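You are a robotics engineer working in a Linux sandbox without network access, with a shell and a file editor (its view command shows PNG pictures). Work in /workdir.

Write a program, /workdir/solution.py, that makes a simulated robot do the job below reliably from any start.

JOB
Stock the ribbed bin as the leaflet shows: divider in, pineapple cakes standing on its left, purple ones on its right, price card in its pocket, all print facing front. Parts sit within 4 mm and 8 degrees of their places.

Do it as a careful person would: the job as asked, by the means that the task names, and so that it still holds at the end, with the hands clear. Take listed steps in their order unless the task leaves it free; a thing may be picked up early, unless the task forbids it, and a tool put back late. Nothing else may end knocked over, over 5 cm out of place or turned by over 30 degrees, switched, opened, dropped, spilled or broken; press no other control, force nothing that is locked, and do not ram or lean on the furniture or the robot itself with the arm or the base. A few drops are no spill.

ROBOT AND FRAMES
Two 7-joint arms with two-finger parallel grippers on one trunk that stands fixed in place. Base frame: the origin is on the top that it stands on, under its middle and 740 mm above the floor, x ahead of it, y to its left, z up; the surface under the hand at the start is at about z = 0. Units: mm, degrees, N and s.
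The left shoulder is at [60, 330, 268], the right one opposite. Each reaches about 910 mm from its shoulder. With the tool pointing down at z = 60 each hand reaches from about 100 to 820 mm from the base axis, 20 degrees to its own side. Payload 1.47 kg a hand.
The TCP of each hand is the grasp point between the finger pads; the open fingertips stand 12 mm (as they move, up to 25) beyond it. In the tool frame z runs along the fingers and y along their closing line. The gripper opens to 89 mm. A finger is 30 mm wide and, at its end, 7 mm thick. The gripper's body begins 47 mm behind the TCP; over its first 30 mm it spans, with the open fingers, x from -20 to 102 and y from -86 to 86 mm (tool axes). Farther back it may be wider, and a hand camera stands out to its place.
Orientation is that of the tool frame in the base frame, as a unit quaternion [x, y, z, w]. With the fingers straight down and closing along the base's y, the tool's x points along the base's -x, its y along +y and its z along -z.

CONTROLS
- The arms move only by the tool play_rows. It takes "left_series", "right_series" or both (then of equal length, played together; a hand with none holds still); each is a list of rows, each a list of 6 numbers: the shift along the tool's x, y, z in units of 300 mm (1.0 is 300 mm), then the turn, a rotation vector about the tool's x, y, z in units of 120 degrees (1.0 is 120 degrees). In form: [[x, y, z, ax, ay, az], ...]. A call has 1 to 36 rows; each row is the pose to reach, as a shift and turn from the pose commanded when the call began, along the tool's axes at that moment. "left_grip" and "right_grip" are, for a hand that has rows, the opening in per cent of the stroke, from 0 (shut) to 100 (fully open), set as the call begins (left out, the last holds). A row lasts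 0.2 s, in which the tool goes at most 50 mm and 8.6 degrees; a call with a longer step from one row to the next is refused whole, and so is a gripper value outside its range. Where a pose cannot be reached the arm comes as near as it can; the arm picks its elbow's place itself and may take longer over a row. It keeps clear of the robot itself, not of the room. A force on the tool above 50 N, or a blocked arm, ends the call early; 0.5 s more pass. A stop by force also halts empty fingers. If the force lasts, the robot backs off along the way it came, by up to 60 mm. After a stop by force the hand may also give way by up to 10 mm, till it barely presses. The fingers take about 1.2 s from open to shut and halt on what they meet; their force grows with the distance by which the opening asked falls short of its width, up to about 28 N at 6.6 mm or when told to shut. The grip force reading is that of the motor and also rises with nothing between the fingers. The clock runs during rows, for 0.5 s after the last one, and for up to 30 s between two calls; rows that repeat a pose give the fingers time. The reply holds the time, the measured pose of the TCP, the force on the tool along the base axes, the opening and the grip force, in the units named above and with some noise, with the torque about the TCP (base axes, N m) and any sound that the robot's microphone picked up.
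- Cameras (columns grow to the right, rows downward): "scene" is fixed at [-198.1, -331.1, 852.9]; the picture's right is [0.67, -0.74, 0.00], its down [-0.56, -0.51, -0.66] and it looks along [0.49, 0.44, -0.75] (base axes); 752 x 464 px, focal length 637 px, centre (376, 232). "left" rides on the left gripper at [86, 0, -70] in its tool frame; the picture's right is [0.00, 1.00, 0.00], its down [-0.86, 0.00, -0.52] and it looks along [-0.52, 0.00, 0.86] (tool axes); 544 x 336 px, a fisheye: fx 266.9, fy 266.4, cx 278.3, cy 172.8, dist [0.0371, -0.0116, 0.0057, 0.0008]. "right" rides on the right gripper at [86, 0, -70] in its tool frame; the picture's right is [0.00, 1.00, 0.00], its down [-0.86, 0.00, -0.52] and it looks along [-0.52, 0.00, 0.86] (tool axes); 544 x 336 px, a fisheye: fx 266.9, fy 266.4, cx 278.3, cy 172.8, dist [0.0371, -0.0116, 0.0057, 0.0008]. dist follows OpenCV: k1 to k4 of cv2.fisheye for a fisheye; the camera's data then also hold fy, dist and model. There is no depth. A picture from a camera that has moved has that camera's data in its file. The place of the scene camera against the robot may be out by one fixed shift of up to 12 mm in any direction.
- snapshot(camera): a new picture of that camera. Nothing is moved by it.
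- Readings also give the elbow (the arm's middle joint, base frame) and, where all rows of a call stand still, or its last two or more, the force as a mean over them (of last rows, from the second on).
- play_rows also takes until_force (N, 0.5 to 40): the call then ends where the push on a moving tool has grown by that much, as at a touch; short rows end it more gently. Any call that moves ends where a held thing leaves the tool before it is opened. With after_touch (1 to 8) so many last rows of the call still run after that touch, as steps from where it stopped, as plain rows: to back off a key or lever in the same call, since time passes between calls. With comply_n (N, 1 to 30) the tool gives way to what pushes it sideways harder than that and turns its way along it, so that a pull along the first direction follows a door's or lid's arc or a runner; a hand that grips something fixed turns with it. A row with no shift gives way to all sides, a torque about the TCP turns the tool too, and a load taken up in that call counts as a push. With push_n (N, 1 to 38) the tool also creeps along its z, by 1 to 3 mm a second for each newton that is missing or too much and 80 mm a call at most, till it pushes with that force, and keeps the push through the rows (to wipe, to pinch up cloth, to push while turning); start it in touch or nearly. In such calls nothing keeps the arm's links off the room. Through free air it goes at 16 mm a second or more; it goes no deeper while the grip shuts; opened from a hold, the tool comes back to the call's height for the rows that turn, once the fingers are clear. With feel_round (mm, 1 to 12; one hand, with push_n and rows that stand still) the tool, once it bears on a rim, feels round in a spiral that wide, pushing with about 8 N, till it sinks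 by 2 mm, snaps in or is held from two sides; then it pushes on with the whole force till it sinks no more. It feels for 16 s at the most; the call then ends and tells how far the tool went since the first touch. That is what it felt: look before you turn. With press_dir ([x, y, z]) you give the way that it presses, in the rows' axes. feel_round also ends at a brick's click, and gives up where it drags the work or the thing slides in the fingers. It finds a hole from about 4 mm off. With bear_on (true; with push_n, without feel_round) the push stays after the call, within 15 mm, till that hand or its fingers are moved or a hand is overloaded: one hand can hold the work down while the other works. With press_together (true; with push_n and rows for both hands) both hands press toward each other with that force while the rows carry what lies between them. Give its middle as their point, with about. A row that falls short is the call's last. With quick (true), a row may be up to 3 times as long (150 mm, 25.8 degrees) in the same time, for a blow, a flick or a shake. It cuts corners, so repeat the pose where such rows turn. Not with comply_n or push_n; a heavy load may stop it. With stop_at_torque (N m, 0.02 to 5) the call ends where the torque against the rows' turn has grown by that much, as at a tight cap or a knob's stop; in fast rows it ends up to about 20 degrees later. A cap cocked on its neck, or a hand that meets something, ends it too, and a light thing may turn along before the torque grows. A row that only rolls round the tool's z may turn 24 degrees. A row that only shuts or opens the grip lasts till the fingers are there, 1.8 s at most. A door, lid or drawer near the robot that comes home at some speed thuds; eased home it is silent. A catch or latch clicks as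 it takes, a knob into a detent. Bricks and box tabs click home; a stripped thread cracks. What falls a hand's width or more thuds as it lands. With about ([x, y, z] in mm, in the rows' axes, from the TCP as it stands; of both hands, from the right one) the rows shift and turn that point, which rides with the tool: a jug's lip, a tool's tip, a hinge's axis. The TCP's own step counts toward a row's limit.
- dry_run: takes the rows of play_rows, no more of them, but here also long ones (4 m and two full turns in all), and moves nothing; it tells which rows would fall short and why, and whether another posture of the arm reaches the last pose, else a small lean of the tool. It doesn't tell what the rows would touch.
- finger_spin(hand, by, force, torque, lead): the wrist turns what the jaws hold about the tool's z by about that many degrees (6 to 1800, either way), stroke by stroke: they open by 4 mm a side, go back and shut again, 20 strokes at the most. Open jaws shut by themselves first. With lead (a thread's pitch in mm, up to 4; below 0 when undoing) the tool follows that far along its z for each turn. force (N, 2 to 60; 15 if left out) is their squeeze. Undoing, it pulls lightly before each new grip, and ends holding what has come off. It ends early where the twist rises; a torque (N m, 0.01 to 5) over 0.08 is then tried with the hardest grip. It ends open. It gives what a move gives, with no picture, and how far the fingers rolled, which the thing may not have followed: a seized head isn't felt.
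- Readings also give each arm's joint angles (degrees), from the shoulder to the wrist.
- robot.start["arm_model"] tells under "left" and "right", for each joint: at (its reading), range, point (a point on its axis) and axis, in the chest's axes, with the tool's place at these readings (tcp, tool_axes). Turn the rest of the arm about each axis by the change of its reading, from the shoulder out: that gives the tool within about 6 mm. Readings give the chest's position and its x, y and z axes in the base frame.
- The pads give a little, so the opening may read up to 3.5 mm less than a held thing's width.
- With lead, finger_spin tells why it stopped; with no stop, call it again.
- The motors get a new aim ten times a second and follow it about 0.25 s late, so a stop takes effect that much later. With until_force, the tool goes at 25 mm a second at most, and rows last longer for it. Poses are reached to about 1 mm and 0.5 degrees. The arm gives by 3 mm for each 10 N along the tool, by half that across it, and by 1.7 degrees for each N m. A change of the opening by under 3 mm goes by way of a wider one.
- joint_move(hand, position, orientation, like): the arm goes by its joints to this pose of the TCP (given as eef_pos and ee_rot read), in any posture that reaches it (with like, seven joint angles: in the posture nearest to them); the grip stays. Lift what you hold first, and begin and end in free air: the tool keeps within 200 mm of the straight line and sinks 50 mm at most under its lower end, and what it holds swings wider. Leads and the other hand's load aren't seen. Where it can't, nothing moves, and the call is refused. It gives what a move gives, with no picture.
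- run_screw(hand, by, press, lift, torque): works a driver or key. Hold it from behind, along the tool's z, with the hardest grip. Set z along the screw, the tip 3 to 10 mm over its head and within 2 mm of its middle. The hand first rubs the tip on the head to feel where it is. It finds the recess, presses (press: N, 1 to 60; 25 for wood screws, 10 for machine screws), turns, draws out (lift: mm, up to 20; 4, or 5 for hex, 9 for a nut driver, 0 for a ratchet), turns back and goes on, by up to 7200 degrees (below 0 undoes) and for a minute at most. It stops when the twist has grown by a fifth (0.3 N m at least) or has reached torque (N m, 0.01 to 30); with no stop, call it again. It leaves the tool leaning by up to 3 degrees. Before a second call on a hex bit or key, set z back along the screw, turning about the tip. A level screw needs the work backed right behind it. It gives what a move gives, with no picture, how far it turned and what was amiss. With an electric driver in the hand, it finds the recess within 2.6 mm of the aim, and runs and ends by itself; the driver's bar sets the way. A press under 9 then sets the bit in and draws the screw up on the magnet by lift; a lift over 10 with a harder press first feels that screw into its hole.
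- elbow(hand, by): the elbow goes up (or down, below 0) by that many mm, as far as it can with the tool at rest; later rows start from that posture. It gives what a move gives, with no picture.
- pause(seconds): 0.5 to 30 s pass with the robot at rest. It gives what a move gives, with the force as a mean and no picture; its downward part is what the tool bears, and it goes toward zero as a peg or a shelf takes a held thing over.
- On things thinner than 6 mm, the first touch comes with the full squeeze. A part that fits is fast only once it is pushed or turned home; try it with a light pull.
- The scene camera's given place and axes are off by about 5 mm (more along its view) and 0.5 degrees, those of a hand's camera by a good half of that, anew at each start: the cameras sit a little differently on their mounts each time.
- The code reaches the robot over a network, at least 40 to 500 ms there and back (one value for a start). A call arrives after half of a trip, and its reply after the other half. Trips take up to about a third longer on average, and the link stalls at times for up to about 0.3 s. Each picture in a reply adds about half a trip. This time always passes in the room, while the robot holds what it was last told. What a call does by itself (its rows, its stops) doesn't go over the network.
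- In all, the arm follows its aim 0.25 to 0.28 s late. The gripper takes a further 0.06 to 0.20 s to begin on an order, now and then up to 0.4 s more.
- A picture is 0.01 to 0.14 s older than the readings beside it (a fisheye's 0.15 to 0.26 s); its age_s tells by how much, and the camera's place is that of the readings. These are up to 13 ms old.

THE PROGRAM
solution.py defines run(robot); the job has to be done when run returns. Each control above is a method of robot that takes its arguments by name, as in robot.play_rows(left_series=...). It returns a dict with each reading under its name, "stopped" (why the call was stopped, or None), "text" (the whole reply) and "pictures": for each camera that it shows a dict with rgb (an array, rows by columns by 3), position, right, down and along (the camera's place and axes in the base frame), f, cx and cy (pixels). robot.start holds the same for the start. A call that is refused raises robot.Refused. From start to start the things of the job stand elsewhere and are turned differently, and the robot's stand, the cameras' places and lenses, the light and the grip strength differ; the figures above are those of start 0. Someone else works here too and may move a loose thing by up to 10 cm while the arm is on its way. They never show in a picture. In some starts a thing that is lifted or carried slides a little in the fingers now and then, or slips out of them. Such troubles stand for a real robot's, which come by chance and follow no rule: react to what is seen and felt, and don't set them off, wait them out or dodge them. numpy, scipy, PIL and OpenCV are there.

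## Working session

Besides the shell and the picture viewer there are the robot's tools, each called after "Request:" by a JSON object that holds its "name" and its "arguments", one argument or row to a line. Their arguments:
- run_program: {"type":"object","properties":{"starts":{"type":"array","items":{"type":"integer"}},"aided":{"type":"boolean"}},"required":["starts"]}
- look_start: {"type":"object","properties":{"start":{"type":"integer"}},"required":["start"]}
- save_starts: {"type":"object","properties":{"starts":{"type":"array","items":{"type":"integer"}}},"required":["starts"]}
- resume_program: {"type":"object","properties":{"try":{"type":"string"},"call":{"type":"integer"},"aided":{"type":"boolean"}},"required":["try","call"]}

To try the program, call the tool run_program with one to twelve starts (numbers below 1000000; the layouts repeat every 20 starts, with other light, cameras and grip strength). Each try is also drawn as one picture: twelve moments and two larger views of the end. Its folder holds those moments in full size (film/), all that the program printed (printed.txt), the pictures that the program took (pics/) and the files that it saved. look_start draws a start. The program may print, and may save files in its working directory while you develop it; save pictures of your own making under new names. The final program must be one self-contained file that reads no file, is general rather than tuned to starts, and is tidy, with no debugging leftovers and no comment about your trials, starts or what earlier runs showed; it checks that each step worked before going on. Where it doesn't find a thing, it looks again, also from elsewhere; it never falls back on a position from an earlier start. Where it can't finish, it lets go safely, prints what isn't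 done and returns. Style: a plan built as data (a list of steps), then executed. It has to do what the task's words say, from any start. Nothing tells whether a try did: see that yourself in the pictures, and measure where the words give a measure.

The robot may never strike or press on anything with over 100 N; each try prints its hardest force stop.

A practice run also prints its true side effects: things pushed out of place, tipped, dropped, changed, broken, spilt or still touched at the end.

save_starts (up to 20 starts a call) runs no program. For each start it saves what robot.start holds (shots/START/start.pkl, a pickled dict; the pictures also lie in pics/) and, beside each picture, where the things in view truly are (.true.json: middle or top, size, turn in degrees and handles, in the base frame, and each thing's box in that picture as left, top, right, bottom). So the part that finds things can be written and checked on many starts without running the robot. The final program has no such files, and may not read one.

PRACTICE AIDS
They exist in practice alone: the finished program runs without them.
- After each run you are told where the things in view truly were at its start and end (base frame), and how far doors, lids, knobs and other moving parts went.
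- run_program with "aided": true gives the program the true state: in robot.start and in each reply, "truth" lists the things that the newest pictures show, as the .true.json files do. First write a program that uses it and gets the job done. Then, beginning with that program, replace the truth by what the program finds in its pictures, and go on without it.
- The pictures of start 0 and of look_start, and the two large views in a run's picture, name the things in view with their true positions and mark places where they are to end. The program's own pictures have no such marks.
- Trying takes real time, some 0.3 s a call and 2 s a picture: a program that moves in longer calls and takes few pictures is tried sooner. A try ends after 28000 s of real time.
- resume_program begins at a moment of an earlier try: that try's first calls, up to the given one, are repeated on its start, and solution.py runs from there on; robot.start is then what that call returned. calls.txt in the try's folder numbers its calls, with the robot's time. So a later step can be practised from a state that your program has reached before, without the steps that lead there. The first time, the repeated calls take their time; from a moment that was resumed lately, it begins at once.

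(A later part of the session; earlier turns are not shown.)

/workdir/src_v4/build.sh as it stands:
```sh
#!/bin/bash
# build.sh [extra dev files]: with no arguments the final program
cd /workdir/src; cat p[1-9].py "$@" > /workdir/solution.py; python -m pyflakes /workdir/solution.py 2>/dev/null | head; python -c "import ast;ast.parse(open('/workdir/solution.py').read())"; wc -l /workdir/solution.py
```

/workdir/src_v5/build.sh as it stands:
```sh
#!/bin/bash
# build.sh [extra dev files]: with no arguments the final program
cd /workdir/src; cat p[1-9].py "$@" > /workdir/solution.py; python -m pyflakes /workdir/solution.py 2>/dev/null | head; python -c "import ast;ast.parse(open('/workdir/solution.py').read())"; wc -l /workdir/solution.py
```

```bash
cd /workdir/src && cat p1.py p2.py
```

```text
"""Stock the ribbed bin: divider, pineapple cakes, purple cakes, price card.

Lengths are in mm, angles in degrees, and poses are 4 x 4 matrices. The frame of a part has x through
its thickness (the print faces -x), y along its length and z up. The frame of the bin lies under the
middle of its ribs, with x from the card pocket to the back wall and y to its left.
"""
import itertools
from collections import Counter
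from dataclasses import dataclass, replace
from functools import cache, cached_property
from operator import itemgetter

import cv2
import numpy as np
from scipy.ndimage import map_coordinates
from scipy.optimize import least_squares, linear_sum_assignment
from scipy.spatial.transform import Rotation

first = itemgetter(0)


# ---------------------------------------------------------------- poses

def frame(x=0.0, y=0.0, z=0.0, yaw=0.0, pitch=0.0, roll=0.0):
    pose = np.eye(4)
    pose[:3, :3] = Rotation.from_euler('ZYX', [yaw, pitch, roll], degrees=True).as_matrix()
    pose[:3, 3] = x, y, z
    return pose


def twist(steps):
    """The pose of a shift (three numbers) and a rotation vector (three more), or an array of such poses."""
    steps = np.array(steps, float)
    poses = np.tile(np.eye(4), (*steps.shape[:-1], 1, 1))
    poses.reshape(-1, 4, 4)[:, :3, :3] = Rotation.from_rotvec(steps.reshape(-1, 6)[:, 3:], degrees=True).as_matrix()
    poses[..., :3, 3] = steps[..., :3]
    return poses


def between(a, b):
    """The shift and rotation vector that lead from pose a to pose b, along the axes of a."""
    step = np.linalg.inv(a) @ b
    return np.r_[step[:3, 3], Rotation.from_matrix(step[:3, :3]).as_rotvec(degrees=True)]


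def carry(pose, points):
    return np.asarray(points, float) @ pose[:3, :3].T + pose[:3, 3]


def carry_all(poses, points):
    return points @ poses[..., :3, :3].swapaxes(-1, -2) + poses[..., None, :3, 3]


def local(pose, points):
    return (np.asarray(points, float) - pose[:3, 3]) @ pose[:3, :3]


def at_height(pose, z):
    moved = pose.copy()
    moved[2, 3] = z
    return moved


def raised(pose, by):
    return at_height(pose, pose[2, 3] + by)


def levelled(pose):
    return frame(*pose[:2, 3], 0, yaw_of(pose))


def distance(a, b):
    return np.linalg.norm(a[:3, 3] - b[:3, 3])


def tool(x, y, z, yaw, lean=0.0):
    """A tool pointing down. At yaw 0 its camera is towards -x; the lean tips its wrist away from the camera."""
    return frame(x, y, z, yaw, 180 + lean)


def wrap(angle):
    return (angle + 180) % 360 - 180


def heading(vector):
    return np.degrees(np.arctan2(vector[1], vector[0]))


def tilt_of(pose):
    """How far a tool is from pointing down."""
    return np.degrees(np.arccos(np.clip(-pose[2, 2], -1, 1)))


def yaw_of(pose):
    return wrap(heading(pose[:, 1]) - 90)


# ---------------------------------------------------------------- shapes

class Prism:
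    """A convex outline in x and z, drawn out along y, with points along its edges."""

    def __init__(self, outline, length, spacing=5.0):
        outline = cv2.convexHull(np.float32(outline))[:, 0].astype(float)
        count = len(outline)
        right = np.insert(outline, 1, -length / 2, axis=1)
        left = np.insert(outline, 1, length / 2, axis=1)
        sides = np.cross([0, 1, 0], np.roll(right, -1, 0) - right)
        normals = np.vstack([sides / np.linalg.norm(sides, axis=1, keepdims=True), [0, -1, 0], [0, 1, 0]])
        self.corners = np.vstack([right, left])
        self.normals, self.reach = normals, (self.corners @ normals.T).max(0)
        samples = []
        for i in range(count):
            j = (i + 1) % count
            for a, b, faces in ((right[i], left[i], [(i - 1) % count, i]), (right[i], right[j], [i, count]),
                                (left[i], left[j], [i, count + 1])):
                upper, lower = sorted(normals[faces], key=lambda normal: -normal[2])
                span = np.linalg.norm(b - a)
                steps = max(1, int(span / spacing))
                samples += [(a + (b - a) * (k + 0.5) / steps, (b - a) / span, upper, lower) for k in range(steps)]
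        self.points, self.tangents, self.upper, self.lower = np.array(samples).transpose(1, 0, 2)

    def hides(self, pose, points, eye):
        """Which of the points this solid, standing at the pose, hides from the eye."""
        points = local(pose, points)
        depth = self.reach - 0.15 - points @ self.normals.T
        slope = (local(pose, eye) - points) @ self.normals.T
        crossing = depth / np.where(abs(slope) < 1e-9, 1e-9, slope)
        enters, leaves = np.where(slope < 0, crossing, 0), np.where(slope >= 0, crossing, 1)
        return enters.max(-1, initial=0) < leaves.min(-1, initial=1)

    def distances(self, pose, points):
        """About how far the points are outside this solid; below zero inside it."""
        return (local(pose, points) @ self.normals.T - self.reach).max(-1)


def clearance(these, those):
    """The room between two lists of (solid, pose); below zero where they overlap."""
    room = []
    for solids, others in ((these, those), (those, these)):
        points = np.concatenate([carry(pose, solid.points) for solid, pose in others])
        room += [solid.distances(pose, points).min() for solid, pose in solids]
    return min(room)


def near(solids, point, reach):
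    return [(solid, pose) for solid, pose in solids if solid.distances(pose, point) < reach]


def placed(pose, solids):
    return [(solid, pose @ where) for solid, where in solids]


def box(thickness, length, low, high, spacing=5.0):
    half = thickness / 2
    return Prism([(-half, low), (half, low), (half, high), (-half, high)], length, spacing)


HALF_TURN = frame(yaw=180)
PITCH = 44.0
COLUMN = 54.0
CAKE_RADIUS = 27.3
RIB = Prism([(-6, 3), (6, 3), (6, 34.3), (2.2, 41.1), (-2.2, 41.1), (-6, 34.3)], 42.7)
RIBS = [frame((k - 2.5) * PITCH, side * COLUMN) for k in range(6) for side in (1, -1)]
GUIDE = box(11, 12, 0, 58)
TRAY = box(270, 200, 0, 11.4, spacing=4)
PILLOW = [(-3, -37), (3, -37), (15, -22), (15, 22), (3, 38), (-3, 38), (-15, 22), (-15, -22)]
PACK = Prism(PILLOW, 98)
PACK_BODY = [(Prism(PILLOW, 56), frame()), (box(4, 96, -37, 37), frame())]
DIVIDER = box(3, 252, -44, 44)
CARD = box(2, 90, -27, 27, spacing=3)


@cache
def hand(gap):
    """The solids of a gripper in its tool frame."""
    inner, tip = gap / 2, 25 - 13 * (gap / 89) ** 2.5
    knuckle = (49 + 0.4 * gap, -44 - 24 * (gap / 89) ** 2)
    finger = Prism(np.add([(0, 0), (7, 0), (12, -9), (12, -42), (0, -42)], (inner, tip)), 32)
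    link = Prism([(inner + 2, tip - 42), (inner + 12, tip - 38), knuckle, (45, -85), (30, -50)], 26, spacing=8)
    body = Prism([(-22, -47), (22, -47), (37, -160), (-37, -160)], 102, spacing=12)
    camera = Prism([(-58, -125), (-58, -81), (75, -66), (102, -64), (108, -100), (35, -130)], 38, spacing=12)
    return ([(solid, frame(yaw=yaw)) for solid in (finger, link) for yaw in (90, -90)]
            + [(solid, frame()) for solid in (body, camera, box(90, 90, -330, -160, spacing=30))])


def bulge(y, z):
    """Half the thickness of a pack at a point of its face."""
    return 14.5 * np.maximum(1 - (abs(y) / 42) ** 3.6, 0) * np.sqrt(np.maximum(1 - (z / 37) ** 2, 0))


@dataclass(frozen=True)
class Kind:
    """How parts of one kind are shaped and handled."""
    solid: Prism
    middle: float       # height of its middle over its lower edge
    grip: float         # height of the TCP over its middle
    widths: tuple       # gaps that the shut fingers may read when they hold it
    opening: float      # gap of the fingers round it
    offsets: tuple      # where along its length it may be held
    leans: tuple        # how far the tool may lean along its length
    sag: float          # how far it may have slid down in the fingers and still count as home when it touches


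CAKES = {'pineapple': COLUMN, 'purple': -COLUMN}
KINDS = {
    'divider': Kind(DIVIDER, 44, 26, (1, 6), 22, (0,), (0,), 16),
    'card': Kind(CARD, 27, 28, (0.8, 5), 18, (22, -22), (0, 15, 30), 13),
    **dict.fromkeys(CAKES, Kind(PACK, 37, 30, (24, 34), 33.5, (0,), (0, 15, 30), 22)),
}


# ---------------------------------------------------------------- pictures

def ramp(value, low, high):
    return np.clip((value - low) / (high - low), 0, 1)


@dataclass
class Lens:
    """What is learnt about one camera: the colour that it gives the table, and how it sits off its mount."""
    table: np.ndarray = None
    mount: tuple = (0.0,) * 6
    known: bool = False


class View:
    """One picture, with the means to project points into it and to tell its colours apart."""

    def __init__(self, picture, lens):
        self.picture, self.lens = picture, lens
        left, _, right = np.linalg.svd(np.array([picture['right'], picture['down'], picture['along']], float).T)
        self.nominal = frame(*picture['position'])
        self.nominal[:3, :3] = left @ right
        self.rgb = picture['rgb'].astype(np.float32)
        if lens.table is None:
            lens.table = self.table_colour()

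    def table_colour(self):
        pixels = self.rgb.reshape(-1, 3)
        pixels = pixels[(pixels.min(1) > 30) & (pixels.max(1) < 1.45 * pixels.min(1))]
        colour = np.median(pixels, 0)
        for _ in range(5):
            tint = np.log(pixels / colour)
            tint = abs(tint - tint.mean(1, keepdims=True)).max(1)
            colour = np.median(pixels[tint <= max(0.04, np.percentile(tint, 20))], 0)
        return colour

    @property
    def pose(self):
        return self.nominal @ twist(self.lens.mount)

    @property
    def eye(self):
        return self.pose[:3, 3]

    def project(self, points):
        picture, ray = self.picture, local(self.pose, points)
        radius = np.hypot(ray[..., 0], ray[..., 1]) + 1e-9
        angle = np.arctan2(radius, ray[..., 2])
        if 'dist' in picture:
            bent = angle * np.polyval([*picture['dist'][::-1], 1], angle ** 2)
        else:
            bent = np.tan(np.minimum(angle, 1.4))
        focal = [picture['f'], picture.get('fy', picture['f'])]
        return ray[..., :2] * (bent / radius)[..., None] * focal + [picture['cx'], picture['cy']]

    def inside(self, pixels, margin=2):
        return ((pixels >= margin) & (pixels <= np.array(self.rgb.shape[1::-1]) - 1 - margin)).all(-1)

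    def sample(self, name, points):
        """A map's values where the points show; zero outside the picture."""
        pixels = self.project(points).astype(np.float32)
        flat = pixels.reshape(-1, pixels.shape[-2], 2)
        return cv2.remap(self.maps[name], flat, None, cv2.INTER_LINEAR).reshape(pixels.shape[:-1])

    @cached_property
    def maps(self):
        """Maps of the picture, each high where its namesake shows."""
        red, green, blue = cv2.split((cv2.GaussianBlur(self.rgb, (0, 0), 0.6) + 2) / self.lens.table.astype(np.float32))
        total = red + green + blue
        warm, cool = (red - green) / total, (blue - (red + green) / 2) / total
        lilac = ((red + blue) / 2 - green) / total
        lit = ramp(np.maximum(red, blue), 0.2, 0.3)
        strength = np.hypot(warm, cool)
        hue = np.degrees(np.arctan2(cool, warm)) + 28 * strength

        def hues(low, high, soft=3):
            return ramp(hue, low - soft, low + soft) * ramp(hue, high + soft, high - soft) * lit

        maps = {
            'light': total / 3,
            'cool': cool * lit,
            'divider edge': red - green,
            'blue edge': (blue - red) * 1.5,
            'brown edge': red - blue,
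            'pineapple cake': red - 0.7 * blue,
            'purple cake': 1.5 * red - 1.6 * green + 0.5 * blue,
            'grey': ramp(strength, 0.07, 0.04) * ramp(total, 1.2, 1.6),
            'blue': hues(103, 142) * ramp(strength, 0.03, 0.16),
            'brown': hues(-53, -39) * ramp(strength, 0.04, 0.15) * ramp(strength, 0.31, 0.26),
            'purple': hues(18, 80) * ramp(strength, 0.04, 0.12),
            'pineapple': (hues(-72, -42, 2) * ramp(strength - 0.014 * (hue + 47), 0.22, 0.28)
                          * ramp(strength, 0.08, 0.14)),
            'divider': hues(-41, -24, 2) * ramp(warm, 0.14, 0.28),
            'card': ramp(lilac, 0.008, 0.018) * ramp(strength, 0.12, 0.08) * ramp(total, 1.6, 2),
            'lime': hues(-108, -84) * ramp(strength, 0.05, 0.15),
            'dark': 1 - lit,
        }
        relief = maps['light'] / cv2.medianBlur((maps['light'] * 100).clip(1, 255).astype(np.uint8), 31) * 100 - 1
        maps['ridge'] = relief.clip(-0.15, 0.15) / 0.15 * maps['grey']
        for tray in ('blue', 'brown'):
            maps[tray + ' tray'] = maps[tray] - maps['grey']
        return {name: values.astype(np.float32) for name, values in maps.items()}


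# ---------------------------------------------------------------- finding things

MOUNT_DOUBT = (2, 2, 3, 0.15, 0.15, 0.15)


def search(view, marks, centre, reach, yaws, cell=2.5):
    """Coarse poses of an upright thing, best first. Marks are level patches: (map, z, weight, x, y, dx, dy)."""
    size = int(max(np.hypot(abs(x) + dx / 2, abs(y) + dy / 2) for *_, x, y, dx, dy in marks) / cell) + 1
    steps = np.arange(-size - int(reach / cell), size + int(reach / cell) + 1) * cell
    grid = np.stack(np.meshgrid(steps + centre[0], steps + centre[1]), -1)
    layers = {key: view.sample(key[0], np.insert(grid, 2, key[1], axis=2)) for key in {mark[:2] for mark in marks}}
    found = []
    for yaw in yaws:
        stencils = {key: np.zeros((2 * size + 1,) * 2, np.float32) for key in layers}
        for name, z, weight, x, y, dx, dy in marks:
            corners = carry(frame(yaw=yaw), [(x + i * dx / 2, y + j * dy / 2, 0)
                                             for i, j in ((-1, -1), (1, -1), (1, 1), (-1, 1))])
            cv2.fillConvexPoly(stencils[name, z], np.int32((corners[:, :2] / cell + size) * 16), weight, shift=4)
        score = sum(cv2.matchTemplate(layers[key], stencils[key], cv2.TM_CCORR) for key in layers)
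        _, best, _, (i, j) = cv2.minMaxLoc(score)
        total = sum(abs(stencil).sum() for stencil in stencils.values())
        found.append((best / total, frame(*grid[j + size, i + size], 0, yaw)))
    return sorted(found, key=first, reverse=True)


def edge_points(view, solid, pose):
    """Points on a solid's edges that the view should show, each with a point along and a point inside the edge."""
    sight = local(pose, view.eye) - solid.points
    sight /= np.linalg.norm(sight, axis=1, keepdims=True)
    upper, lower = (sight * solid.upper).sum(1) > 0.03, (sight * solid.lower).sum(1) > 0.03
    inward = -solid.upper - solid.lower
    shown = upper != lower
    if solid is RIB:
        shown = upper & (solid.upper[:, 2] > 0.1)
        inward = solid.upper * (solid.upper * solid.lower).sum(1, keepdims=True) - solid.lower
    steps = np.stack([np.zeros_like(inward), solid.tangents, inward], 1) / 10
    points = carry(pose, (solid.points[:, None] + steps)[shown])
    return points[view.inside(view.project(points[:, 0]), 4)]


def match_edges(view, name, points, span):
    """Where the map rises most steeply across each edge point: (pixels, normals, weights, usable)."""
    here, along, inner = view.project(points).transpose(1, 0, 2)
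    normal = (along - here)[:, ::-1] * [-1, 1]
    normal *= (np.sign((normal * (inner - here)).sum(1)) / np.linalg.norm(normal, axis=1).clip(1e-9))[:, None]
    steps = np.arange(-span - 1, span + 1.01, 0.25)
    across = (here[:, None] + steps[:, None] * normal[:, None]).transpose(2, 0, 1)[::-1]
    profile = map_coordinates(view.maps[name], across, order=1, mode='nearest')
    rise = profile[:, 8:] - profile[:, :-8]
    peak = rise.argmax(1)
    index, rows = peak.clip(1, rise.shape[1] - 2), np.arange(len(peak))
    before, top, after = rise[rows, index - 1], rise[rows, index], rise[rows, index + 1]
    offset = steps[index + 4] + 0.125 * (before - after) / np.minimum(before - 2 * top + after, -1e-6)
    full = 0.2
    weight = np.where((peak == index) & (top > full / 4), np.minimum(top / full, 1), 0)
    usable = map_coordinates(view.maps['dark'], across, order=1, mode='nearest').max(1) < 0.5
    return here + offset[:, None].clip(-span, span) * normal, normal, weight, usable


def tame(misfit, scale):
    """Misfits, shrunk where they exceed the scale so that stray matches count for little."""
    return np.sign(misfit) * scale * np.sqrt(np.log1p((misfit / scale) ** 2))


def fit_edges(views, solids, pose, slack, blockers=(), fixed=(), spans=(7, 4, 2.5, 1.5), lens=None):
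    """Lay a thing's edges onto the views. Returns its pose and the share of edges borne out in both directions.

    solids are (solid, pose in the thing, map); blockers ride with the thing and fixed ones stand in the room.
    slack is the doubt in each of the pose's six freedoms. With a lens, its mount is fitted as well.
    """
    slack = np.array(slack, float)
    free = np.flatnonzero(slack)
    doubt = np.r_[slack[free], MOUNT_DOUBT if lens else []]
    guess = np.r_[np.zeros(len(free)), lens.mount if lens else []]

    def posed(numbers):
        step = np.zeros(6)
        step[free] = numbers[:len(free)]
        if lens:
            lens.mount = numbers[len(free):]
        return pose @ twist(step)

    def misfit(numbers):
        now = posed(numbers)
        return np.concatenate([((view.project(carry(now, points)) - pixels) * normal).sum(1)
                               for view, points, pixels, normal in matches])

    for span in spans:
        now, matches, weights, axes = posed(guess), [], [], []
        hiding = placed(now, blockers) + list(fixed)
        for view, name in itertools.product(views, sorted({name for *_, name in solids})):
            points = np.concatenate([edge_points(view, solid, now @ where)
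                                     for solid, where, its in solids if its == name])
            for solid, where in hiding:
                points = points[~solid.hides(where, points[:, 0], view.eye)]
            pixels, normal, weight, usable = match_edges(view, name, points, span)
            matches.append((view, local(now, points[usable, 0]), pixels[usable], normal[usable]))
            weights.append(weight[usable])
            axes.append(abs((points[usable, 1] - points[usable, 0]) @ now[:3, :3]).argmax(1))
        weights, axes = np.concatenate(weights), np.concatenate(axes)
        if np.count_nonzero(weights) < 12:
            return pose, 0.0
        scale = 0.15 * span + 0.1
        guess = least_squares(lambda numbers: np.r_[tame(misfit(numbers) * weights, scale), 0.5 * numbers / doubt],
                              guess, x_scale=doubt, xtol=1e-4, ftol=1e-4).x
    borne, main = (abs(misfit(guess)) < 0.8) & (weights > 0), axes == np.bincount(axes).argmax()
    return posed(guess), min(borne[group].sum() / max(group.sum(), 10) for group in (main, ~main))
```

```bash
cd /workdir/src && cp -r /workdir/src /tmp/srccopy && rm -f /tmp/srccopy/set.pkl && mv /tmp/srccopy /workdir/src_v6 && ./build.sh && cat p3.py p8.py
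```

```text
1656 /workdir/solution.py


ON_TABLE = (5, 5, 0, 0, 0, 3)
LOOSELY_ON_TABLE = (5, 5, 5, 0.3, 0.3, 3)
RIB_MARKS = ([('ridge', 38, -0.3, 0, side * COLUMN, 330, 44) for side in (1, -1)]
             + [('ridge', 38, 1.0, rib[0, 3], rib[1, 3], 8, 42) for rib in RIBS])


@dataclass(eq=False)
class Part:
    """A divider, pack or card, and its pose in the bin or tray that holds it."""
    name: str
    holder: 'Holder'
    seat: np.ndarray
    certainty: float = 0.0      # how clearly the print has been seen on the side where the seat has it
    measured: bool = False      # whether it has been seen how far along its slot a pack stands

    @property
    def kind(self):
        return KINDS[self.name]

    @property
    def pose(self):
        return self.holder.pose @ self.seat

    @property
    def solid(self):
        return self.kind.solid, self.pose


class Holder:
    """A bin or tray that stands on the table."""

    def __init__(self, name, parts):
        self.name, self.all_parts, self.pose = name, parts, None

    @property
    def parts(self):
        return [part for part in self.all_parts if part.holder is self]

    @property
    def blockers(self):
        return [(part.kind.solid, part.seat) for part in self.parts]

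    @property
    def solids(self):
        parts = [placed(part.pose, PACK_BODY) if part.name in CAKES else [part.solid] for part in self.parts]
        return sum(parts, placed(self.pose, self.body + [(RIB, rib) for rib in self.ribs]))

    def fit(self, view, pose, fixed):
        """The pose near the given one that best suits the view, and the share of its edges that the view bears out."""
        slack = ON_TABLE if view.lens.known else LOOSELY_ON_TABLE
        return fit_edges([view], self.edges, pose, slack, self.blockers, fixed, spans=(6, 4, 3, 2, 1.5))

    def seek(self, view, centre, reach, fixed=()):
        """The pose at which the view shows it, anywhere within reach of the centre, or None."""
        yaws = np.arange(-90, 90, 3) + (0 if self.pose is None else yaw_of(self.pose))
        for _, pose in search(view, self.marks, centre, reach, yaws)[:3]:
            pose, share = self.fit(view, pose, fixed)
            if share > 0.4:
                return pose
        return None

    def follow(self, view, fixed=()):
        """Bring its pose up to date. False if the view doesn't show it near where it was."""
        pose, share = self.fit(view, self.pose, fixed)
        moved = abs(between(self.pose, pose)).max()
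        if moved > 8 or share < (0.33 if moved < 3 else 0.5):
            return False
        self.pose = pose
        return True

    def orient(self, views):
        """Tell its two ends apart. False if the views leave that open."""
        turned = self.pose @ HALF_TURN
        lead = sum(self.sign(view, self.pose) - self.sign(view, turned) for view in views)
        if lead < -0.5:
            self.pose = turned
        return abs(lead) > 0.5

    def free_seats(self):
        """The poses, facing either way, at which a pack could stand in one of its empty slots."""
        return [slot @ turn for slot in self.slots if not self.part_at(slot) for turn in (frame(), HALF_TURN)]

    def part_at(self, seat):
        return next((part for part in self.parts if (abs(local(seat, part.seat[:3, 3])) < (20, 45, 30)).all()), None)

    def take_stock(self, views):
        """Make the list of its parts agree with the views."""
        for place in [dict.fromkeys(CAKES, slot) for slot in self.slots] + self.stands:
            shares = {name: [colour_at(view, name, self.pose @ seat) for view in views] for name, seat in place.items()}
            share, name = max((np.mean(seen) if name in CAKES else max(seen), name) for name, seen in shares.items())
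            part = self.part_at(place[name])
            if part and (share < 0.5 or part.name != name):
                part.holder = part = None
            if share >= 0.5:
                self.examine(part or self.add(name, place[name]), place[name], views)

    def examine(self, part, seat, views):
        """Note which way the print of a part faces and, if it can shift or tilt at its seat, how it stands."""
        if part.name in self.unsteady:
            upright = frame(*seat[:3, 3], yaw_of(part.seat))
            part.seat = upright @ stance(views, part.name, self.pose @ upright)
        part.certainty += facing(views, part.name, part.pose)
        if part.certainty < 0:
            part.seat, part.certainty = part.seat @ HALF_TURN, -part.certainty

    def add(self, name, seat):
        self.all_parts.append(Part(name, self, seat))
        return self.all_parts[-1]


class Tray(Holder):
    """A tray, with x along its rack and y towards the side that the rack is on."""

    middle = 35
    slots = [frame(k * PITCH, 35, 45) for k in range(-2, 3)]
    stands = [{'divider': frame(0, -66, 52, -90), 'card': frame(0, -65, 37, -90)}]
    unsteady = ('divider', 'card')
    ribs = [frame((k - 2.5) * PITCH, 35, 4) for k in range(6)]
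    body = [(TRAY, frame(z=-2)), (box(200, 22, 0, 30), frame(0, -66))]

    def __init__(self, colour, parts):
        super().__init__(colour + ' tray', parts)
        self.edges = [(TRAY, frame(), colour + ' edge')]
        self.marks = [(self.name, 10, -1, 0, 0, 300, 230), (self.name, 10, 1, 0, 0, 270, 200)]

    def sign(self, view, pose):
        """How clearly the view shows packs on the side where this pose has the rack."""
        return sum(colour_at(view, name, pose @ slot) for name in CAKES for slot in self.slots) / len(self.slots)


class Bin(Holder):
    """The ribbed bin."""

    middle = 0
    slots = [frame(k * PITCH, y, 41) for y in CAKES.values() for k in range(2, -3, -1)]
    guides, pocket = frame(-4, 0, 48, 90), frame(-139.3, 0, 65)
    stands = [{'divider': guides}, {'card': pocket}]
    unsteady = ('card',)
    ribs = RIBS
    body = [(box(258, 219, 0, 4), frame(-4)), (box(13, 219, 0, 60), frame(-138)), (box(3, 219, 0, 105), frame(125)),
            *[(box(258, 3, 0, 105), frame(-4, y)) for y in (109.5, -109.5)]]

    def __init__(self, parts):
        super().__init__('bin', parts)

    @property
    def edges(self):
        return ([(RIB, rib, 'light') for rib in RIBS]
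                + [(DIVIDER, part.seat, 'divider edge') for part in self.parts if part.name == 'divider'])

    @property
    def blockers(self):
        return super().blockers + [(RIB, rib) for rib in RIBS] + [(GUIDE, frame(x)) for x in (-127, 119)]

    @property
    def marks(self):
        marks = list(RIB_MARKS)
        for part in self.parts:
            x, y = part.seat[:2, 3]
            if part.name == 'divider':
                marks += [('divider', z, weight, x, y, length, 5)
                          for z in (60, 88) for weight, length in ((-2, 330), (2, 252))]
            elif part.name in CAKES:
                marks.append((part.name, 60, 0.4, x, y, 22, 50))
        return marks

    @staticmethod
    def sign(view, pose):
        """How clearly the view shows the bluish card pocket at the end where this pose has it."""
        def tint(x, across):
            points = carry(pose, [(x, y, 54) for y in across])
            return np.median(view.sample('cool', points)) if view.inside(view.project(points)).all() else np.nan

        along, beside = np.arange(-40, 41, 5), np.r_[-75:-55:3, 57:76:3]
        strip = np.mean([tint(x, along) for x in (-142, -139, -136)])
        return np.nan_to_num((strip - np.max([tint(-160, along), tint(-139, beside)])) / 0.02)

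    def calibrate(self, views, poses):
        """Fit a camera's mount and the bin's pose to views of the empty bin, given the pose that each shows."""
        lens, corners = views[0].lens, np.concatenate([carry(rib, RIB.corners) for rib in RIBS])
        start = levelled(poses[0])
        shown = [view.project(carry(pose, corners)) for view, pose in zip(views, poses)]

        def misfit(numbers):
            lens.mount = numbers[3:]
            points = carry(start @ frame(*numbers[:2], 0, numbers[2]), corners)
            return np.concatenate([(view.project(points) - pixels).ravel() for view, pixels in zip(views, shown)]
                                  + [numbers[3:] / MOUNT_DOUBT])

        numbers = least_squares(misfit, np.zeros(9)).x
        lens.mount, lens.known = numbers[3:], True
        self.pose, share = fit_edges(views, self.edges, start @ frame(*numbers[:2], 0, numbers[2]), ON_TABLE,
                                     self.blockers, spans=(2.5, 1.5, 1.5), lens=lens)
        return share


def patch(x, ys, zs):
    return [(x, y, z) for y in ys for z in zs]


def lattice(middle, reach, cell):
    steps = [np.arange(at - far, at + far + 1, cell) for at, far in zip(middle, reach)]
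    return np.stack(np.meshgrid(*steps, indexing='ij'), -1)


def colour_at(view, name, pose):
    """How much of a part's colour the view shows where it would be at this pose."""
    points = {
        'divider': patch(0, range(-110, 111, 10), (30, 36, 41)),
        'card': patch(0, range(-38, 39, 4), range(8, 24, 3)),
    }.get(name, [(x, y, 20) for x in range(-6, 7, 2) for y in range(-18, 19, 3)])
    return view.sample(name, carry(pose, points)).mean()


def printed(view, name, pose):
    """How much the front of a part at this pose looks printed (above zero) or plain (below); zero if hidden."""
    in_front = ramp(-local(pose, view.eye)[0], 10, 60)
    if name not in CAKES:
        lime = view.sample('lime', carry(pose, patch(-1, range(-38, -9, 3), range(-10, 1, 2)))).mean()
        return (lime - 0.3) * in_front * (name == 'card')
    y, z = np.meshgrid(np.arange(-22.0, 23), np.arange(15.0, 25))
    points = carry(pose, np.dstack([-bulge(y, z), y, z]))
    light = view.sample('light', points)
    if light.min() == 0 or view.sample('dark', points).mean() > 0.3:
        return 0.0
    return np.log(abs(light[:, 2:] - light[:, :-2]).mean() / np.median(light) / 0.06) * in_front


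def facing(views, name, pose):
    """Above zero if the part at this pose has its print on the front, below zero if on the back."""
    return sum(printed(view, name, pose) - printed(view, name, pose @ HALF_TURN) for view in views)


def stance(views, name, pose):
    """How the divider or the card stands off this pose in its own plane: shifted along, raised or tilted."""
    corner = KINDS[name].solid.corners.max(0)
    _, half, top = corner
    rim = np.array(patch(0, np.linspace(4 - half, half - 4, 16), [top])
                   + patch(0, (-half, half), np.linspace(2, top - 4, 6)))
    outward, best = np.sign(rim) * (abs(rim) == corner), (0, 8, 0)
    for reach, cell in (((30, 10, 24), 2), ((2, 2, 2), 0.5)):
        steps = lattice(best, reach, cell).reshape(-1, 3)
        poses = pose @ twist(np.pad(steps, ((0, 0), (1, 2))))
        best = steps[np.argmax(sum(np.sign(depth) * view.sample(name, carry_all(poses, rim - depth * outward)).sum(1)
                                   for view in views for depth in (-3, -1.5, 1.5, 3)))]
    along, rise, tilt = best
    return frame(0, along, rise * (rise > 7), roll=tilt * (abs(tilt) > 4))


def cake_offset(view, name, pose):
    """How far along its length a pack stands off this pose, by the two ends of its cake; None if they don't show."""
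    _, aside, above = local(pose, view.eye)
    offsets = np.arange(-44, 44.1, 0.25)
    shifts = np.array([[(x, y, 0) for x in range(-8, 9)] for y in offsets])

    def level(point):
        return view.sample(name + ' cake', carry(pose, point + shifts))

    steps = []
    for end in (1, -1):
        angle = np.arctan2(above, aside) + end * np.arccos(CAKE_RADIUS / np.hypot(aside, above))
        outward = np.array([0, np.cos(angle), np.sin(angle)])
        fall = np.mean([level(outward * (CAKE_RADIUS - d)) - level(outward * (CAKE_RADIUS + d))
                        for d in (0.5, 1, 1.5, 2)], 0)
        steps.append(np.median(fall, 1).clip(0) / max(np.median(level(0)), 0.2) + 0.01)
    score = np.sqrt(steps[0] * steps[1])
    return offsets[score.argmax()] if score.max() > 0.05 else None


def run(robot):
    job = Job(robot)
    try:
        job.survey()
        while steps := job.steps_left():
            job.attempt(steps[0])
            if steps[0] not in job.steps_left():
                print('Done:', steps[0].text)
    except Exception as trouble:
        print(f'Stopped: {trouble}. Not done:', '; '.join(step.text for step in job.steps_left()))
    job.withdraw()
```

```bash
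cd /workdir/src && cat p4.py p7.py; cat evt.py
```

```text
# ---------------------------------------------------------------- finding a fallen pack

def opaque_points():
    """Points close together on the cake and on the printed or white film, and which of them are coloured."""
    angle, along = (grid.ravel() for grid in np.meshgrid(np.linspace(0, 2 * np.pi, 200), np.linspace(-1, 1, 90)))
    x, y, z = np.cos(angle) * bulge(48 * along, 0), 48 * along, np.sin(angle) * 36
    white = (abs(y) > 41.5) | ((x > 0) & (abs(y - 14) < 14) & (abs(z + 18) < 10))
    inked = (abs(y) > 28.5) | ((x < 0) & (z > 5) & (z < 34))
    radius = 28 * np.cos(along * np.pi / 2) ** 0.58
    cake = np.stack([13 * np.sin(along * np.pi / 2), radius * np.cos(angle), radius * np.sin(angle)], 1)
    film = np.stack([x, y, z], 1)
    points = np.concatenate([film[white], film[inked & ~white], cake])
    return points, np.arange(len(points)) >= white.sum()


@cache
def appearance(count=500, cell=2.0):
    """Patches of a pack's colour, directions all round it, and the area that each patch shows in each direction."""
    points, coloured = opaque_points()
    _, patch_of, sizes = np.unique(np.round(points[coloured] / 8), axis=0, return_inverse=True, return_counts=True)
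    patches = np.stack([np.bincount(patch_of.ravel(), axis) / sizes for axis in points[coloured].T], 1)
    labels = np.r_[np.zeros((~coloured).sum(), int), patch_of.ravel() + 1]
    axes = [frame(yaw=137.5 * k, pitch=np.degrees(np.arccos(height)))[:3, :3]
            for k, height in enumerate(np.linspace(-1, 1, count))]
    areas = []
    for turn in axes:
        seen = points @ turn
        order, screen = np.argsort(seen[:, 2]), np.zeros((70, 70), int)
        screen[tuple(np.int32(seen[order, :2] / cell + 35).T)] = labels[order]
        areas.append(np.bincount(screen.ravel(), minlength=len(patches) + 1)[1:] * cell ** 2)
    return np.float32(patches), np.float32(axes)[:, :, 2], np.float32(areas)


class Space:
    """The room that solids leave round a point, tabled on a grid."""

    cell = 5.0
    core = np.array(patch(0, np.linspace(-46, 46, 9), np.linspace(-35, 35, 7)))

    def __init__(self, solids, middle, reach):
        self.grid = lattice(middle, reach, self.cell)
        self.distances = np.full(self.grid.shape[:3], 50.0)
        for solid, pose in near(solids, middle, np.linalg.norm(reach)):
            self.distances = np.minimum(self.distances, solid.distances(pose, self.grid))

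    def hidden(self, solids, eye):
        """A table of what the solids hide from the eye."""
        return sum((solid.hides(pose, self.grid, eye) for solid, pose in solids), 0 * self.distances).clip(max=1)

    def read(self, table, points):
        cells = np.moveaxis((points - self.grid[0, 0, 0]) / self.cell, -1, 0)
        return map_coordinates(table, cells, order=1, mode='nearest')

    def room(self, poses):
        """For each pose of a pack, the room round each point of its core; below zero where it is in a solid."""
        _, y, z = self.core.T
        return self.read(self.distances, carry_all(poses, self.core)) - np.minimum(bulge(y, z), 37 - abs(z))


class Sighting:
    """What some views show of a pack that isn't in any known place."""

    def __init__(self, views, name, holders, solids, places):
        """Its middle is looked for among the places, and it cannot lie inside any of the solids."""
        self.views, self.random = views, np.random.default_rng(0)
        parts = [part for holder in holders for part in holder.parts]
        for view in views:
            colour = cv2.morphologyEx(view.maps[name], cv2.MORPH_CLOSE, np.ones((5, 5)))
            evidence = 2 * colour - 1 + (1 - colour) * view.maps['dark']
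            for twin in (part for part in parts if part.name == name):
                outline = cv2.convexHull(np.int32(view.project(carry(twin.pose, PACK.corners * 1.05))))
                covered = cv2.fillConvexPoly(np.zeros(colour.shape, np.uint8), outline, 1) > 0
                evidence[covered] = evidence[covered].clip(max=0)
            view.maps['evidence'] = cv2.GaussianBlur(evidence, (0, 0), 1.5)
            view.maps['blob'] = np.sqrt(cv2.blur(evidence.clip(0), (25, 25)).clip(0))
        colour = sum(view.sample('blob', places) for view in views)
        self.seeds = places.reshape(-1, 3)[np.argsort(-colour.ravel())[:200]]
        self.space = Space(solids, self.seeds[0], (90, 90, 90))
        opaque = [part.solid for part in parts]
        opaque += [(RIB, holder.pose @ rib) for holder in holders for rib in holder.ribs]
        self.hidden = [self.space.hidden(near(opaque, self.seeds[0], 150), view.eye) for view in views]

    def score(self, poses):
        """For each pose, the area of colour borne out, less the area denied, its height and its depth in solids."""
        patches, directions, areas = appearance()
        poses = np.float32(poses)
        points = carry_all(poses, patches)
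        total = 10 * (self.space.room(poses) + 2).clip(max=0).sum(1) - 7 * poses[:, 2, 3]
        for view, hidden in zip(self.views, self.hidden):
            eye = np.float32(view.eye)
            sight = ((eye - poses[:, None, :3, 3]) @ poses[:, :3, :3])[:, 0]
            blend = np.exp(150 * (sight / np.linalg.norm(sight, axis=1, keepdims=True) @ directions.T - 1).clip(-0.2))
            shown = blend @ areas / blend.sum(1, keepdims=True) * 230 ** 2 / ((points - eye) ** 2).sum(2)
            evidence = view.sample('evidence', points)
            gain = evidence.clip(0) + evidence.clip(max=0) * (1 - self.space.read(hidden, points))
            total += (shown * gain).sum(1) / len(self.views)
        return total

    def scatter(self, poses, count, shift, turn):
        """For each pose, that many poses round it, itself first."""
        noise = self.random.normal(size=(len(poses), count, 6)) * np.repeat([shift, turn], 3)
        noise[:, 0] = 0
        return poses[:, None] @ twist(noise)

    def climb(self, poses, shifts):
        """The poses, each improved by trying ever smaller steps, best first."""
        for shift in shifts:
            trials = self.scatter(poses, 24, shift, 2 * shift)
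            scores = self.score(trials.reshape(-1, 4, 4)).reshape(len(poses), -1)
            poses = trials[np.arange(len(poses)), scores.argmax(1)]
        return poses[np.argsort(-scores.max(1))]

    def find(self):
        """The likeliest pose of the pack, and its score."""
        poses = self.scatter(np.array([frame(*point) for point in self.seeds]), 20, 0, 120).reshape(-1, 4, 4)
        poses = self.climb(poses[np.argsort(-self.score(poses))[:40]], np.geomspace(7, 3, 6))
        turns = [frame(yaw=yaw, roll=roll) for yaw in (0, 180) for roll in (0, 90, 180, 270)]
        poses = self.climb((poses[:4, None] @ turns).reshape(-1, 4, 4), np.geomspace(4, 1.5, 6))
        poses = self.climb(poses[:6], np.geomspace(2, 0.4, 12))
        return poses[0], self.score(poses[:1])[0]


# ---------------------------------------------------------------- standing a fallen pack up again

MEETING = np.array([320.0, 0.0, 260.0])     # where the hands meet, well above everything on the table
TABLE = box(3000, 3000, -100, 0, spacing=999)


def grasps():
    """Ways to take a lying or leaning pack: (tool in the pack's frame, gap of the fingers, drawback)."""
    for turn, yaw, depth, skew, gap in itertools.product(range(0, 360, 15), (90, -90), (30, 41),
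                                                         (0, 15, -15, 30, -30), (38, 56)):
        grasp = frame(roll=turn) @ tool(0, 0, depth - 12, yaw) @ frame(roll=skew) @ frame(z=-12)
        yield grasp, gap, abs(skew) * 0.6 + (depth - 30) + (56 - gap) * 0.4
    for face, yaw, offset, lean, depth, skew in itertools.product((90, -90), (90, -90), (0, 13, -13, 26, -26),
                                                                  (0, 20, -20), (7, 11), (0, 12, -12, 24, -24)):
        grasp = (frame(y=offset, pitch=face) @ tool(0, 0, 0, yaw, lean) @ frame(roll=skew)
                 @ frame(z=37 * abs(np.sin(np.radians(skew))) - depth))
        for gap in (88, 80):
            yield grasp, gap, abs(skew) + abs(lean) * 0.4 + 2 * (depth - 7) + 100 - gap - 0.2 * offset * grasp[1, 0]


def upright(grasp):
    """Whether a pack held like this can be stood in a rack."""
    return abs(grasp[0, 1]) > 0.9 and tilt_of(grasp) < (35 if grasp[2, 0] > 0 else 18)


def pointing(down, across):
    """The axes of a frame that has its -z along one direction and its y along another."""
    z = -down / np.linalg.norm(down)
    x = np.cross(across, z) / np.linalg.norm(np.cross(across, z))
    pose = np.eye(4)
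    pose[:3, :3] = np.stack([x, np.cross(z, x), z], 1)
    return pose


class Rescue:
    """Gets a pack that has slipped out of the fingers to stand in a slot again."""

    def __init__(self, job, name):
        self.job, self.part = job, Part(name, None, frame())
        self.tried, self.slid = [], []

    def run(self, spot):
        job, missing = self.job, len(self.job.missing())
        for _ in range(8):
            pose = self.find(spot)
            holder = self.slotted(pose)
            if holder is None and self.get(pose):
                holder = self.stand_up()
            if holder:
                job.study(holder)
                if len(job.missing()) < missing:
                    return
            spot = job.arm.aim[:3, 3]
        raise Trouble(f'the fallen {self.part.name} cake cannot be stood up')

    def sighting(self, views, middle, reach):
        return Sighting(views, self.part.name, self.job.holders, self.surroundings(), lattice(middle, reach, 8))

    def find(self, spot):
        """The pose of the pack, looked for round the spot first."""
        job = self.job
        spots = [spot[:2]] + sorted((np.array([x, y]) for x in (230, 430) for y in range(-380, 600, 190)),
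                                    key=lambda other: np.linalg.norm(other - spot[:2]))
        for _ in range(len(spots) + 3):
            spot = spots.pop(0)
            if job.arm.crowding(job.arm.over(spot, 0, 0, 0)) > 0 or np.linalg.norm(spot - job.arm.shoulder) > 560:
                job.use(job.nearest_arm(spot))
            views = self.look_round(spot)
            if len(views) > 1:
                pose, score = self.sighting(views, (*spot, 55), (130, 130, 48)).find()
                if score > 500 and np.linalg.norm(pose[:2, 3] - spot) < 50:
                    return pose
                if score > 300 and np.linalg.norm(pose[:2, 3] - spot) >= 50:
                    spots.insert(0, pose[:2, 3])
            if not spots:
                break
        raise Trouble(f'the fallen {self.part.name} cake is not to be seen')

    def look_round(self, spot):
        arm, views = self.job.arm, []
        for turn, lean, aside in ((-95, 0, 0), (0, 0, 0), (0, 25, 70), (95, 0, 0)):
            poses = [arm.over(spot, HOVER, turn, lean) @ frame(x=x, y=y) for x, y in ((-aside, 0), (0, 60), (0, -60))]
            view = arm.look_from([at_height(pose, HOVER) for pose in poses], gap=88)
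            views += [view] if view else []
        for holder in self.job.holders:
            if np.linalg.norm(holder.pose[:2, 3] - spot) < 170 and not self.still_there(holder, views):
                self.job.locate(holder)
                self.still_there(holder, views)
        return views

    @staticmethod
    def still_there(holder, views):
        return any([holder.follow(view) for view in views])

    def slotted(self, pose):
        """The holder in one of whose slots the pack stands upright, or None."""
        for holder in self.job.holders:
            offsets = [abs(between(holder.pose @ seat, pose)) for seat in holder.free_seats()]
            if any((offset < (7, 12, 7, 7, 14, 9)).all() for offset in offsets):
                return holder
        return None

    def surroundings(self):
        """Everything that the hand should keep off. The leaflet leans back behind the trays, with a wall behind it."""
        x, y = np.mean([tray.pose[:2, 3] for tray in self.job.trays], 0)
        leaflet = Prism([(145, 0), (290, 265), (340, 0)], 450, spacing=15)
        room = [(TABLE, frame()), (box(100, 3000, 0, 900, spacing=999), frame(x + 400))]
        return room + [(leaflet, frame(x, y))] + [solid for holder in self.job.holders for solid in holder.solids]

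    def get(self, pose):
        """Pick the pack up, or else slide it to where there is more room. True if it hangs in the hand."""
        choices = self.choices(pose)
        if len(self.tried) % 3 < 2 and any(self.take(*choice) for room, *choice in choices if room > 0):
            return self.job.arm.gap > 15 and self.job.arm.opening == 0
        if any(self.slide(*choice) for choice in self.slides(pose)):
            self.tried = []
            return False
        if any(self.take(*choice) for room, *choice in choices if room > -8):
            return self.job.arm.gap > 15 and self.job.arm.opening == 0
        raise Trouble(f'the fallen {self.part.name} cake is out of reach')

    def strain(self, arm, poses):
        """How awkward some poses are for an arm."""
        return max(30 * arm.crowding(pose) + max(abs(arm.roll(pose)) - 110, 0) + tilt_of(pose) ** 2 / 80
                   + np.linalg.norm(pose[:2, 3] - arm.shoulder) / 20 for pose in poses)

    def choices(self, pose):
        """Ways to take the pack where it lies, best first: (room for the hand, arm, way in, gap)."""
        things, options, ranked = near(self.surroundings(), pose[:3, 3], 250), [], []
        for (grasp, gap, drawback), arm in itertools.product(grasps(), self.job.arms):
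            way = [pose @ grasp @ frame(z=-back) for back in (45, 0)]
            if tilt_of(way[1]) < 55:
                repeats = sum(np.linalg.norm(between(way[1], other)) < 15 for other in self.tried)
                options.append((drawback + self.strain(arm, way) + 40 * repeats, arm, way, gap))
        for cost, arm, way, gap in sorted(options, key=first):
            if cost > 250 or len(ranked) > 5 and cost > ranked[5][0]:
                break
            mouth = box(26, gap - 6, -40, 4), way[1]
            room = min(clearance(placed(way[0], hand(gap)) + placed(way[1], hand(gap)) + [mouth], things),
                       clearance(placed(way[1], hand(gap)), placed(pose, PACK_BODY)) + 2)
            ranked = sorted(ranked + [(cost + 5 * max(4 - room, 0) ** 2, room, arm, way, gap)], key=first)
        return [choice for _, *choice in ranked[:6]]

    def approach(self, arm, way, gap):
        """Bring a hand over the start of a way. False if the arm cannot follow that way."""
        self.job.use(arm)
        above = at_height(way[0], max(HOVER, way[0][2, 3]) + 15)
        if not (arm.can_reach([above, *way], any_posture=True) and arm.travel(above) and arm.can_reach(way)):
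            return False
        arm.grip(gap)
        return True

    def take(self, arm, way, gap):
        """Try to lift the pack. False if the arm cannot get there."""
        if not self.approach(arm, way, gap):
            return False
        self.tried.append(way[1])
        if arm.move(way[:1], pace=5, touch=5):
            arm.move(way[1:], pace=2, touch=4)
        if distance(arm.pose, way[1]) < 9:
            arm.grip(0)
            arm.move([raised(arm.aim, 15)] * 5, pace=5)
            if arm.gap > 15 and np.linalg.norm(arm.force) < 3:
                arm.rise(HOVER + 35)
                return True
            arm.move([raised(arm.aim, -15)], pace=2, touch=4)
            arm.grip(gap)
        arm.move([arm.aim @ frame(z=-30)], pace=15)
        arm.rise(HOVER + 15)
        return True

    def slides(self, pose):
        """Ways to slide the pack to where the fingers fit round it, or else into the open: (arm, way, its end)."""
        things, heights = near(self.surroundings(), pose[:3, 3], 450), carry(pose, opaque_points()[0])[:, 2]
        space = Space([thing for thing in things if thing[0] is not TABLE], (*pose[:2, 3], 65), (270, 270, 65))
        middle, before = frame(*pose[:2, 3], 0, heading(pose[:, 1])), space.room(pose)
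        moves = np.array([(*frame(yaw=angle)[:2, 0] * length, 0, 0, 0, turn) for length in range(0, 211, 15)
                          for angle in range(0, 360 if length else 1, 5) for turn in (0, 45, -45, 90, -90)])
        paths = middle @ twist(moves[:, None] * np.linspace(0, 1, 9)[:, None])
        rooms = space.room(paths @ np.linalg.inv(middle) @ pose)
        scrape, after = (before.clip(max=1) - rooms).max((1, 2)).clip(0), rooms[:, -1].min(1).clip(max=15)
        fingers = np.concatenate([carry(where, solid.points[::2]) for solid, where in hand(88)[:4]])
        across = paths[:, -1] @ tool(0, 0, max(heights.min(), 0) + 22, 0)
        fits = space.read(space.distances, carry_all(across, fingers)).min(1) > 4
        costs = np.linalg.norm(moves[:, :2], axis=1) + 2 * abs(moves[:, 5]) + 30 * scrape - 3 * after + 200 * ~fits
        presses = [tool(0, 0, heights.max() - 7, yaw) @ frame(pitch=pitch, roll=roll) @ frame(z=-25)
                   for yaw in range(0, 360, 90) for pitch, roll in ((0, 0), (25, 0), (-25, 0), (0, 25), (0, -25))]
        useful = np.flatnonzero((scrape < 6) & moves.any(1) & (fits | (after > before.min() + 6)))
        passed = list(self.slid)
        for path in paths[useful[np.argsort(costs[useful])]]:
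            if all(np.linalg.norm(between(path[-1], other)) > 25 for other in passed) and len(passed) < 40:
                passed.append(path[-1])
                ways = [(self.strain(arm, path @ press), arm, path @ press)
                        for arm in self.job.arms for press in presses]
                for strain, arm, way in sorted(ways, key=first):
                    if strain < 100 and all(clearance(placed(step, hand(16)), things) > 0.5 for step in way):
                        yield arm, way, path[-1]

    def slide(self, arm, way, end):
        """Press the fingertips on the pack and draw it along. False if the arm cannot get there."""
        if not self.approach(arm, way, 16):
            return False
        self.slid.append(end)
        arm.move([raised(way[0], 20)], pace=15, ease=True)
        arm.move([raised(way[0], -20)], pace=2, touch=2)
        arm.move([at_height(step, arm.aim[2, 3]) for step in way], pace=6, press=3)
        arm.rise(HOVER)
        return True

    def stand_up(self):
        """Pass the pack from hand to hand until one has it from above, and stand it in a rack. Returns that tray."""
        job, grasp = self.job, self.inspect()
        for _ in range(4):
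            if grasp is None or upright(grasp):
                break
            grasp = self.hand_over(grasp)
        if grasp is not None and upright(grasp):
            hold, things = Hold(job.arm, grasp), self.surroundings()

            def cost(place):
                pose = place[0].pose @ place[1]
                return hold.cost(pose, pose) + 50 * max(1 - clearance(placed(pose @ grasp, hand(34)), things), 0)

            for tray, seat in sorted(((tray, seat) for tray in job.trays for seat in tray.free_seats()), key=cost)[:3]:
                if job.holding(self.part) and job.place(self.part, hold, tray, seat):
                    return tray
        if job.arm.gap > 15:
            raise Trouble(f'the fallen {self.part.name} cake cannot be turned upright')
        return None

    def partner(self):
        return next(arm for arm in self.job.arms if arm is not self.job.arm)

    def inspect(self):
        """Show the held pack to both cameras. Returns the tool's pose in the pack's frame, or None if it is lost."""
        arm, other = self.job.arm, self.partner()
        if not arm.travel(frame(*MEETING, roll=-70 * arm.side) @ tool(0, 0, 0, 180) @ frame(z=-20)):
            return None
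        views = [other.look_from([frame(*MEETING, roll=-tilt * other.side) @ tool(0, 0, 130, 180)], gap=88)
                 for tilt in (30, 75)]
        views = [view for view in views if view] + [arm.look()]
        other.travel(other.rest)
        if arm.gap < 15:
            return None
        pose, _ = self.sighting(views, MEETING, (40, 40, 40)).find()
        grasp = np.linalg.inv(pose) @ arm.pose
        if arm.gap < 35:
            # The fingers lie flat on its faces.
            turn = np.degrees(np.arctan2(grasp[1, 2], -grasp[2, 2]))
            grasp = frame(0, *grasp[1:3, 3], roll=turn) @ tool(0, 0, 0, -90 * np.sign(grasp[0, 1]))
        return grasp

    def hand_over(self, given):
        """The other hand takes the pack by its faces, as near its top as there is room for. Returns that grasp."""
        giver, taker = self.job.arm, self.partner()
        in_the_way = placed(given, hand(round(giver.gap))) + placed(given, hand(min(round(giver.gap) + 14, 88)))
        options = []
        for turn, yaw, offset in itertools.product(range(-180, 180, 15), (90, -90), (0, 10, -10, 18, -18)):
            grasp = frame(roll=turn) @ tool(0, offset, 30, yaw)
            if -0.87 < grasp[:3, 2] @ given[:3, 2] < 0.3:
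                room = clearance(placed(grasp, hand(52)) + placed(grasp, hand(30)), in_the_way)
                if room > 3:
                    cost = abs(turn) + abs(offset) if upright(grasp) else 300 + abs(abs(turn) - 130) + abs(offset)
                    options.append((cost - 3 * min(room, 10), grasp))
        for (_, grasp), yaw in itertools.product(sorted(options, key=first)[:6], (0, 25, -25)):
            ways = given[:3, 2], grasp[:3, 2]
            pose = frame(*MEETING, yaw) @ np.linalg.inv(pointing(ways[0] + ways[1], giver.side * (ways[1] - ways[0])))
            ready = pose @ grasp @ frame(z=-100)
            if (giver.can_reach([pose @ given], any_posture=True) and giver.travel(pose @ given) and taker.travel(ready)
                    and taker.can_reach([pose @ grasp]) and giver.can_reach([pose @ given @ frame(z=-70)])):
                taker.grip(52)
                taker.move([pose @ grasp], pace=5, touch=6)
                if giver.gap > 15 and distance(taker.pose, pose @ grasp) < 8:
                    taker.grip(0)
                    if 20 < taker.gap < 38:
                        giver.grip(min(giver.gap + 14, 88))
                        giver.move([pose @ given @ frame(z=-70)], pace=12)
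                        self.job.use(taker)
                        return grasp if taker.gap > 15 else None
                    taker.grip(52)
                taker.move([ready], pace=12)
            taker.travel(taker.rest)
            if giver.gap < 15:
                break
        return None
"""Offsets from a pasted 'truly, at the end' text on stdin."""
import re,sys,numpy as np
for line in sys.stdin:
    T=[(n.strip(' ;:'),np.array([float(x),float(y),float(z)]),float(a)) for n,x,y,z,a in re.findall(r'([a-z ]+) middle \[(-?[\d.]+), (-?[\d.]+), (-?[\d.]+)\], turned (-?[\d.]+)',line)]
    if not T: continue
    _,c,a=next(t for t in T if 'ribbed' in t[0]); r=np.radians(a+90); R=np.array([[np.cos(r),-np.sin(r)],[np.sin(r),np.cos(r)]]); o=c[:2]+R@[8.5,0]
    print([ (n[:4],*np.round(R.T@(p[:2]-o)).astype(int).tolist(),p[2],b-a) for n,p,b in T if 'tray' not in n and 'leaf' not in n])
```

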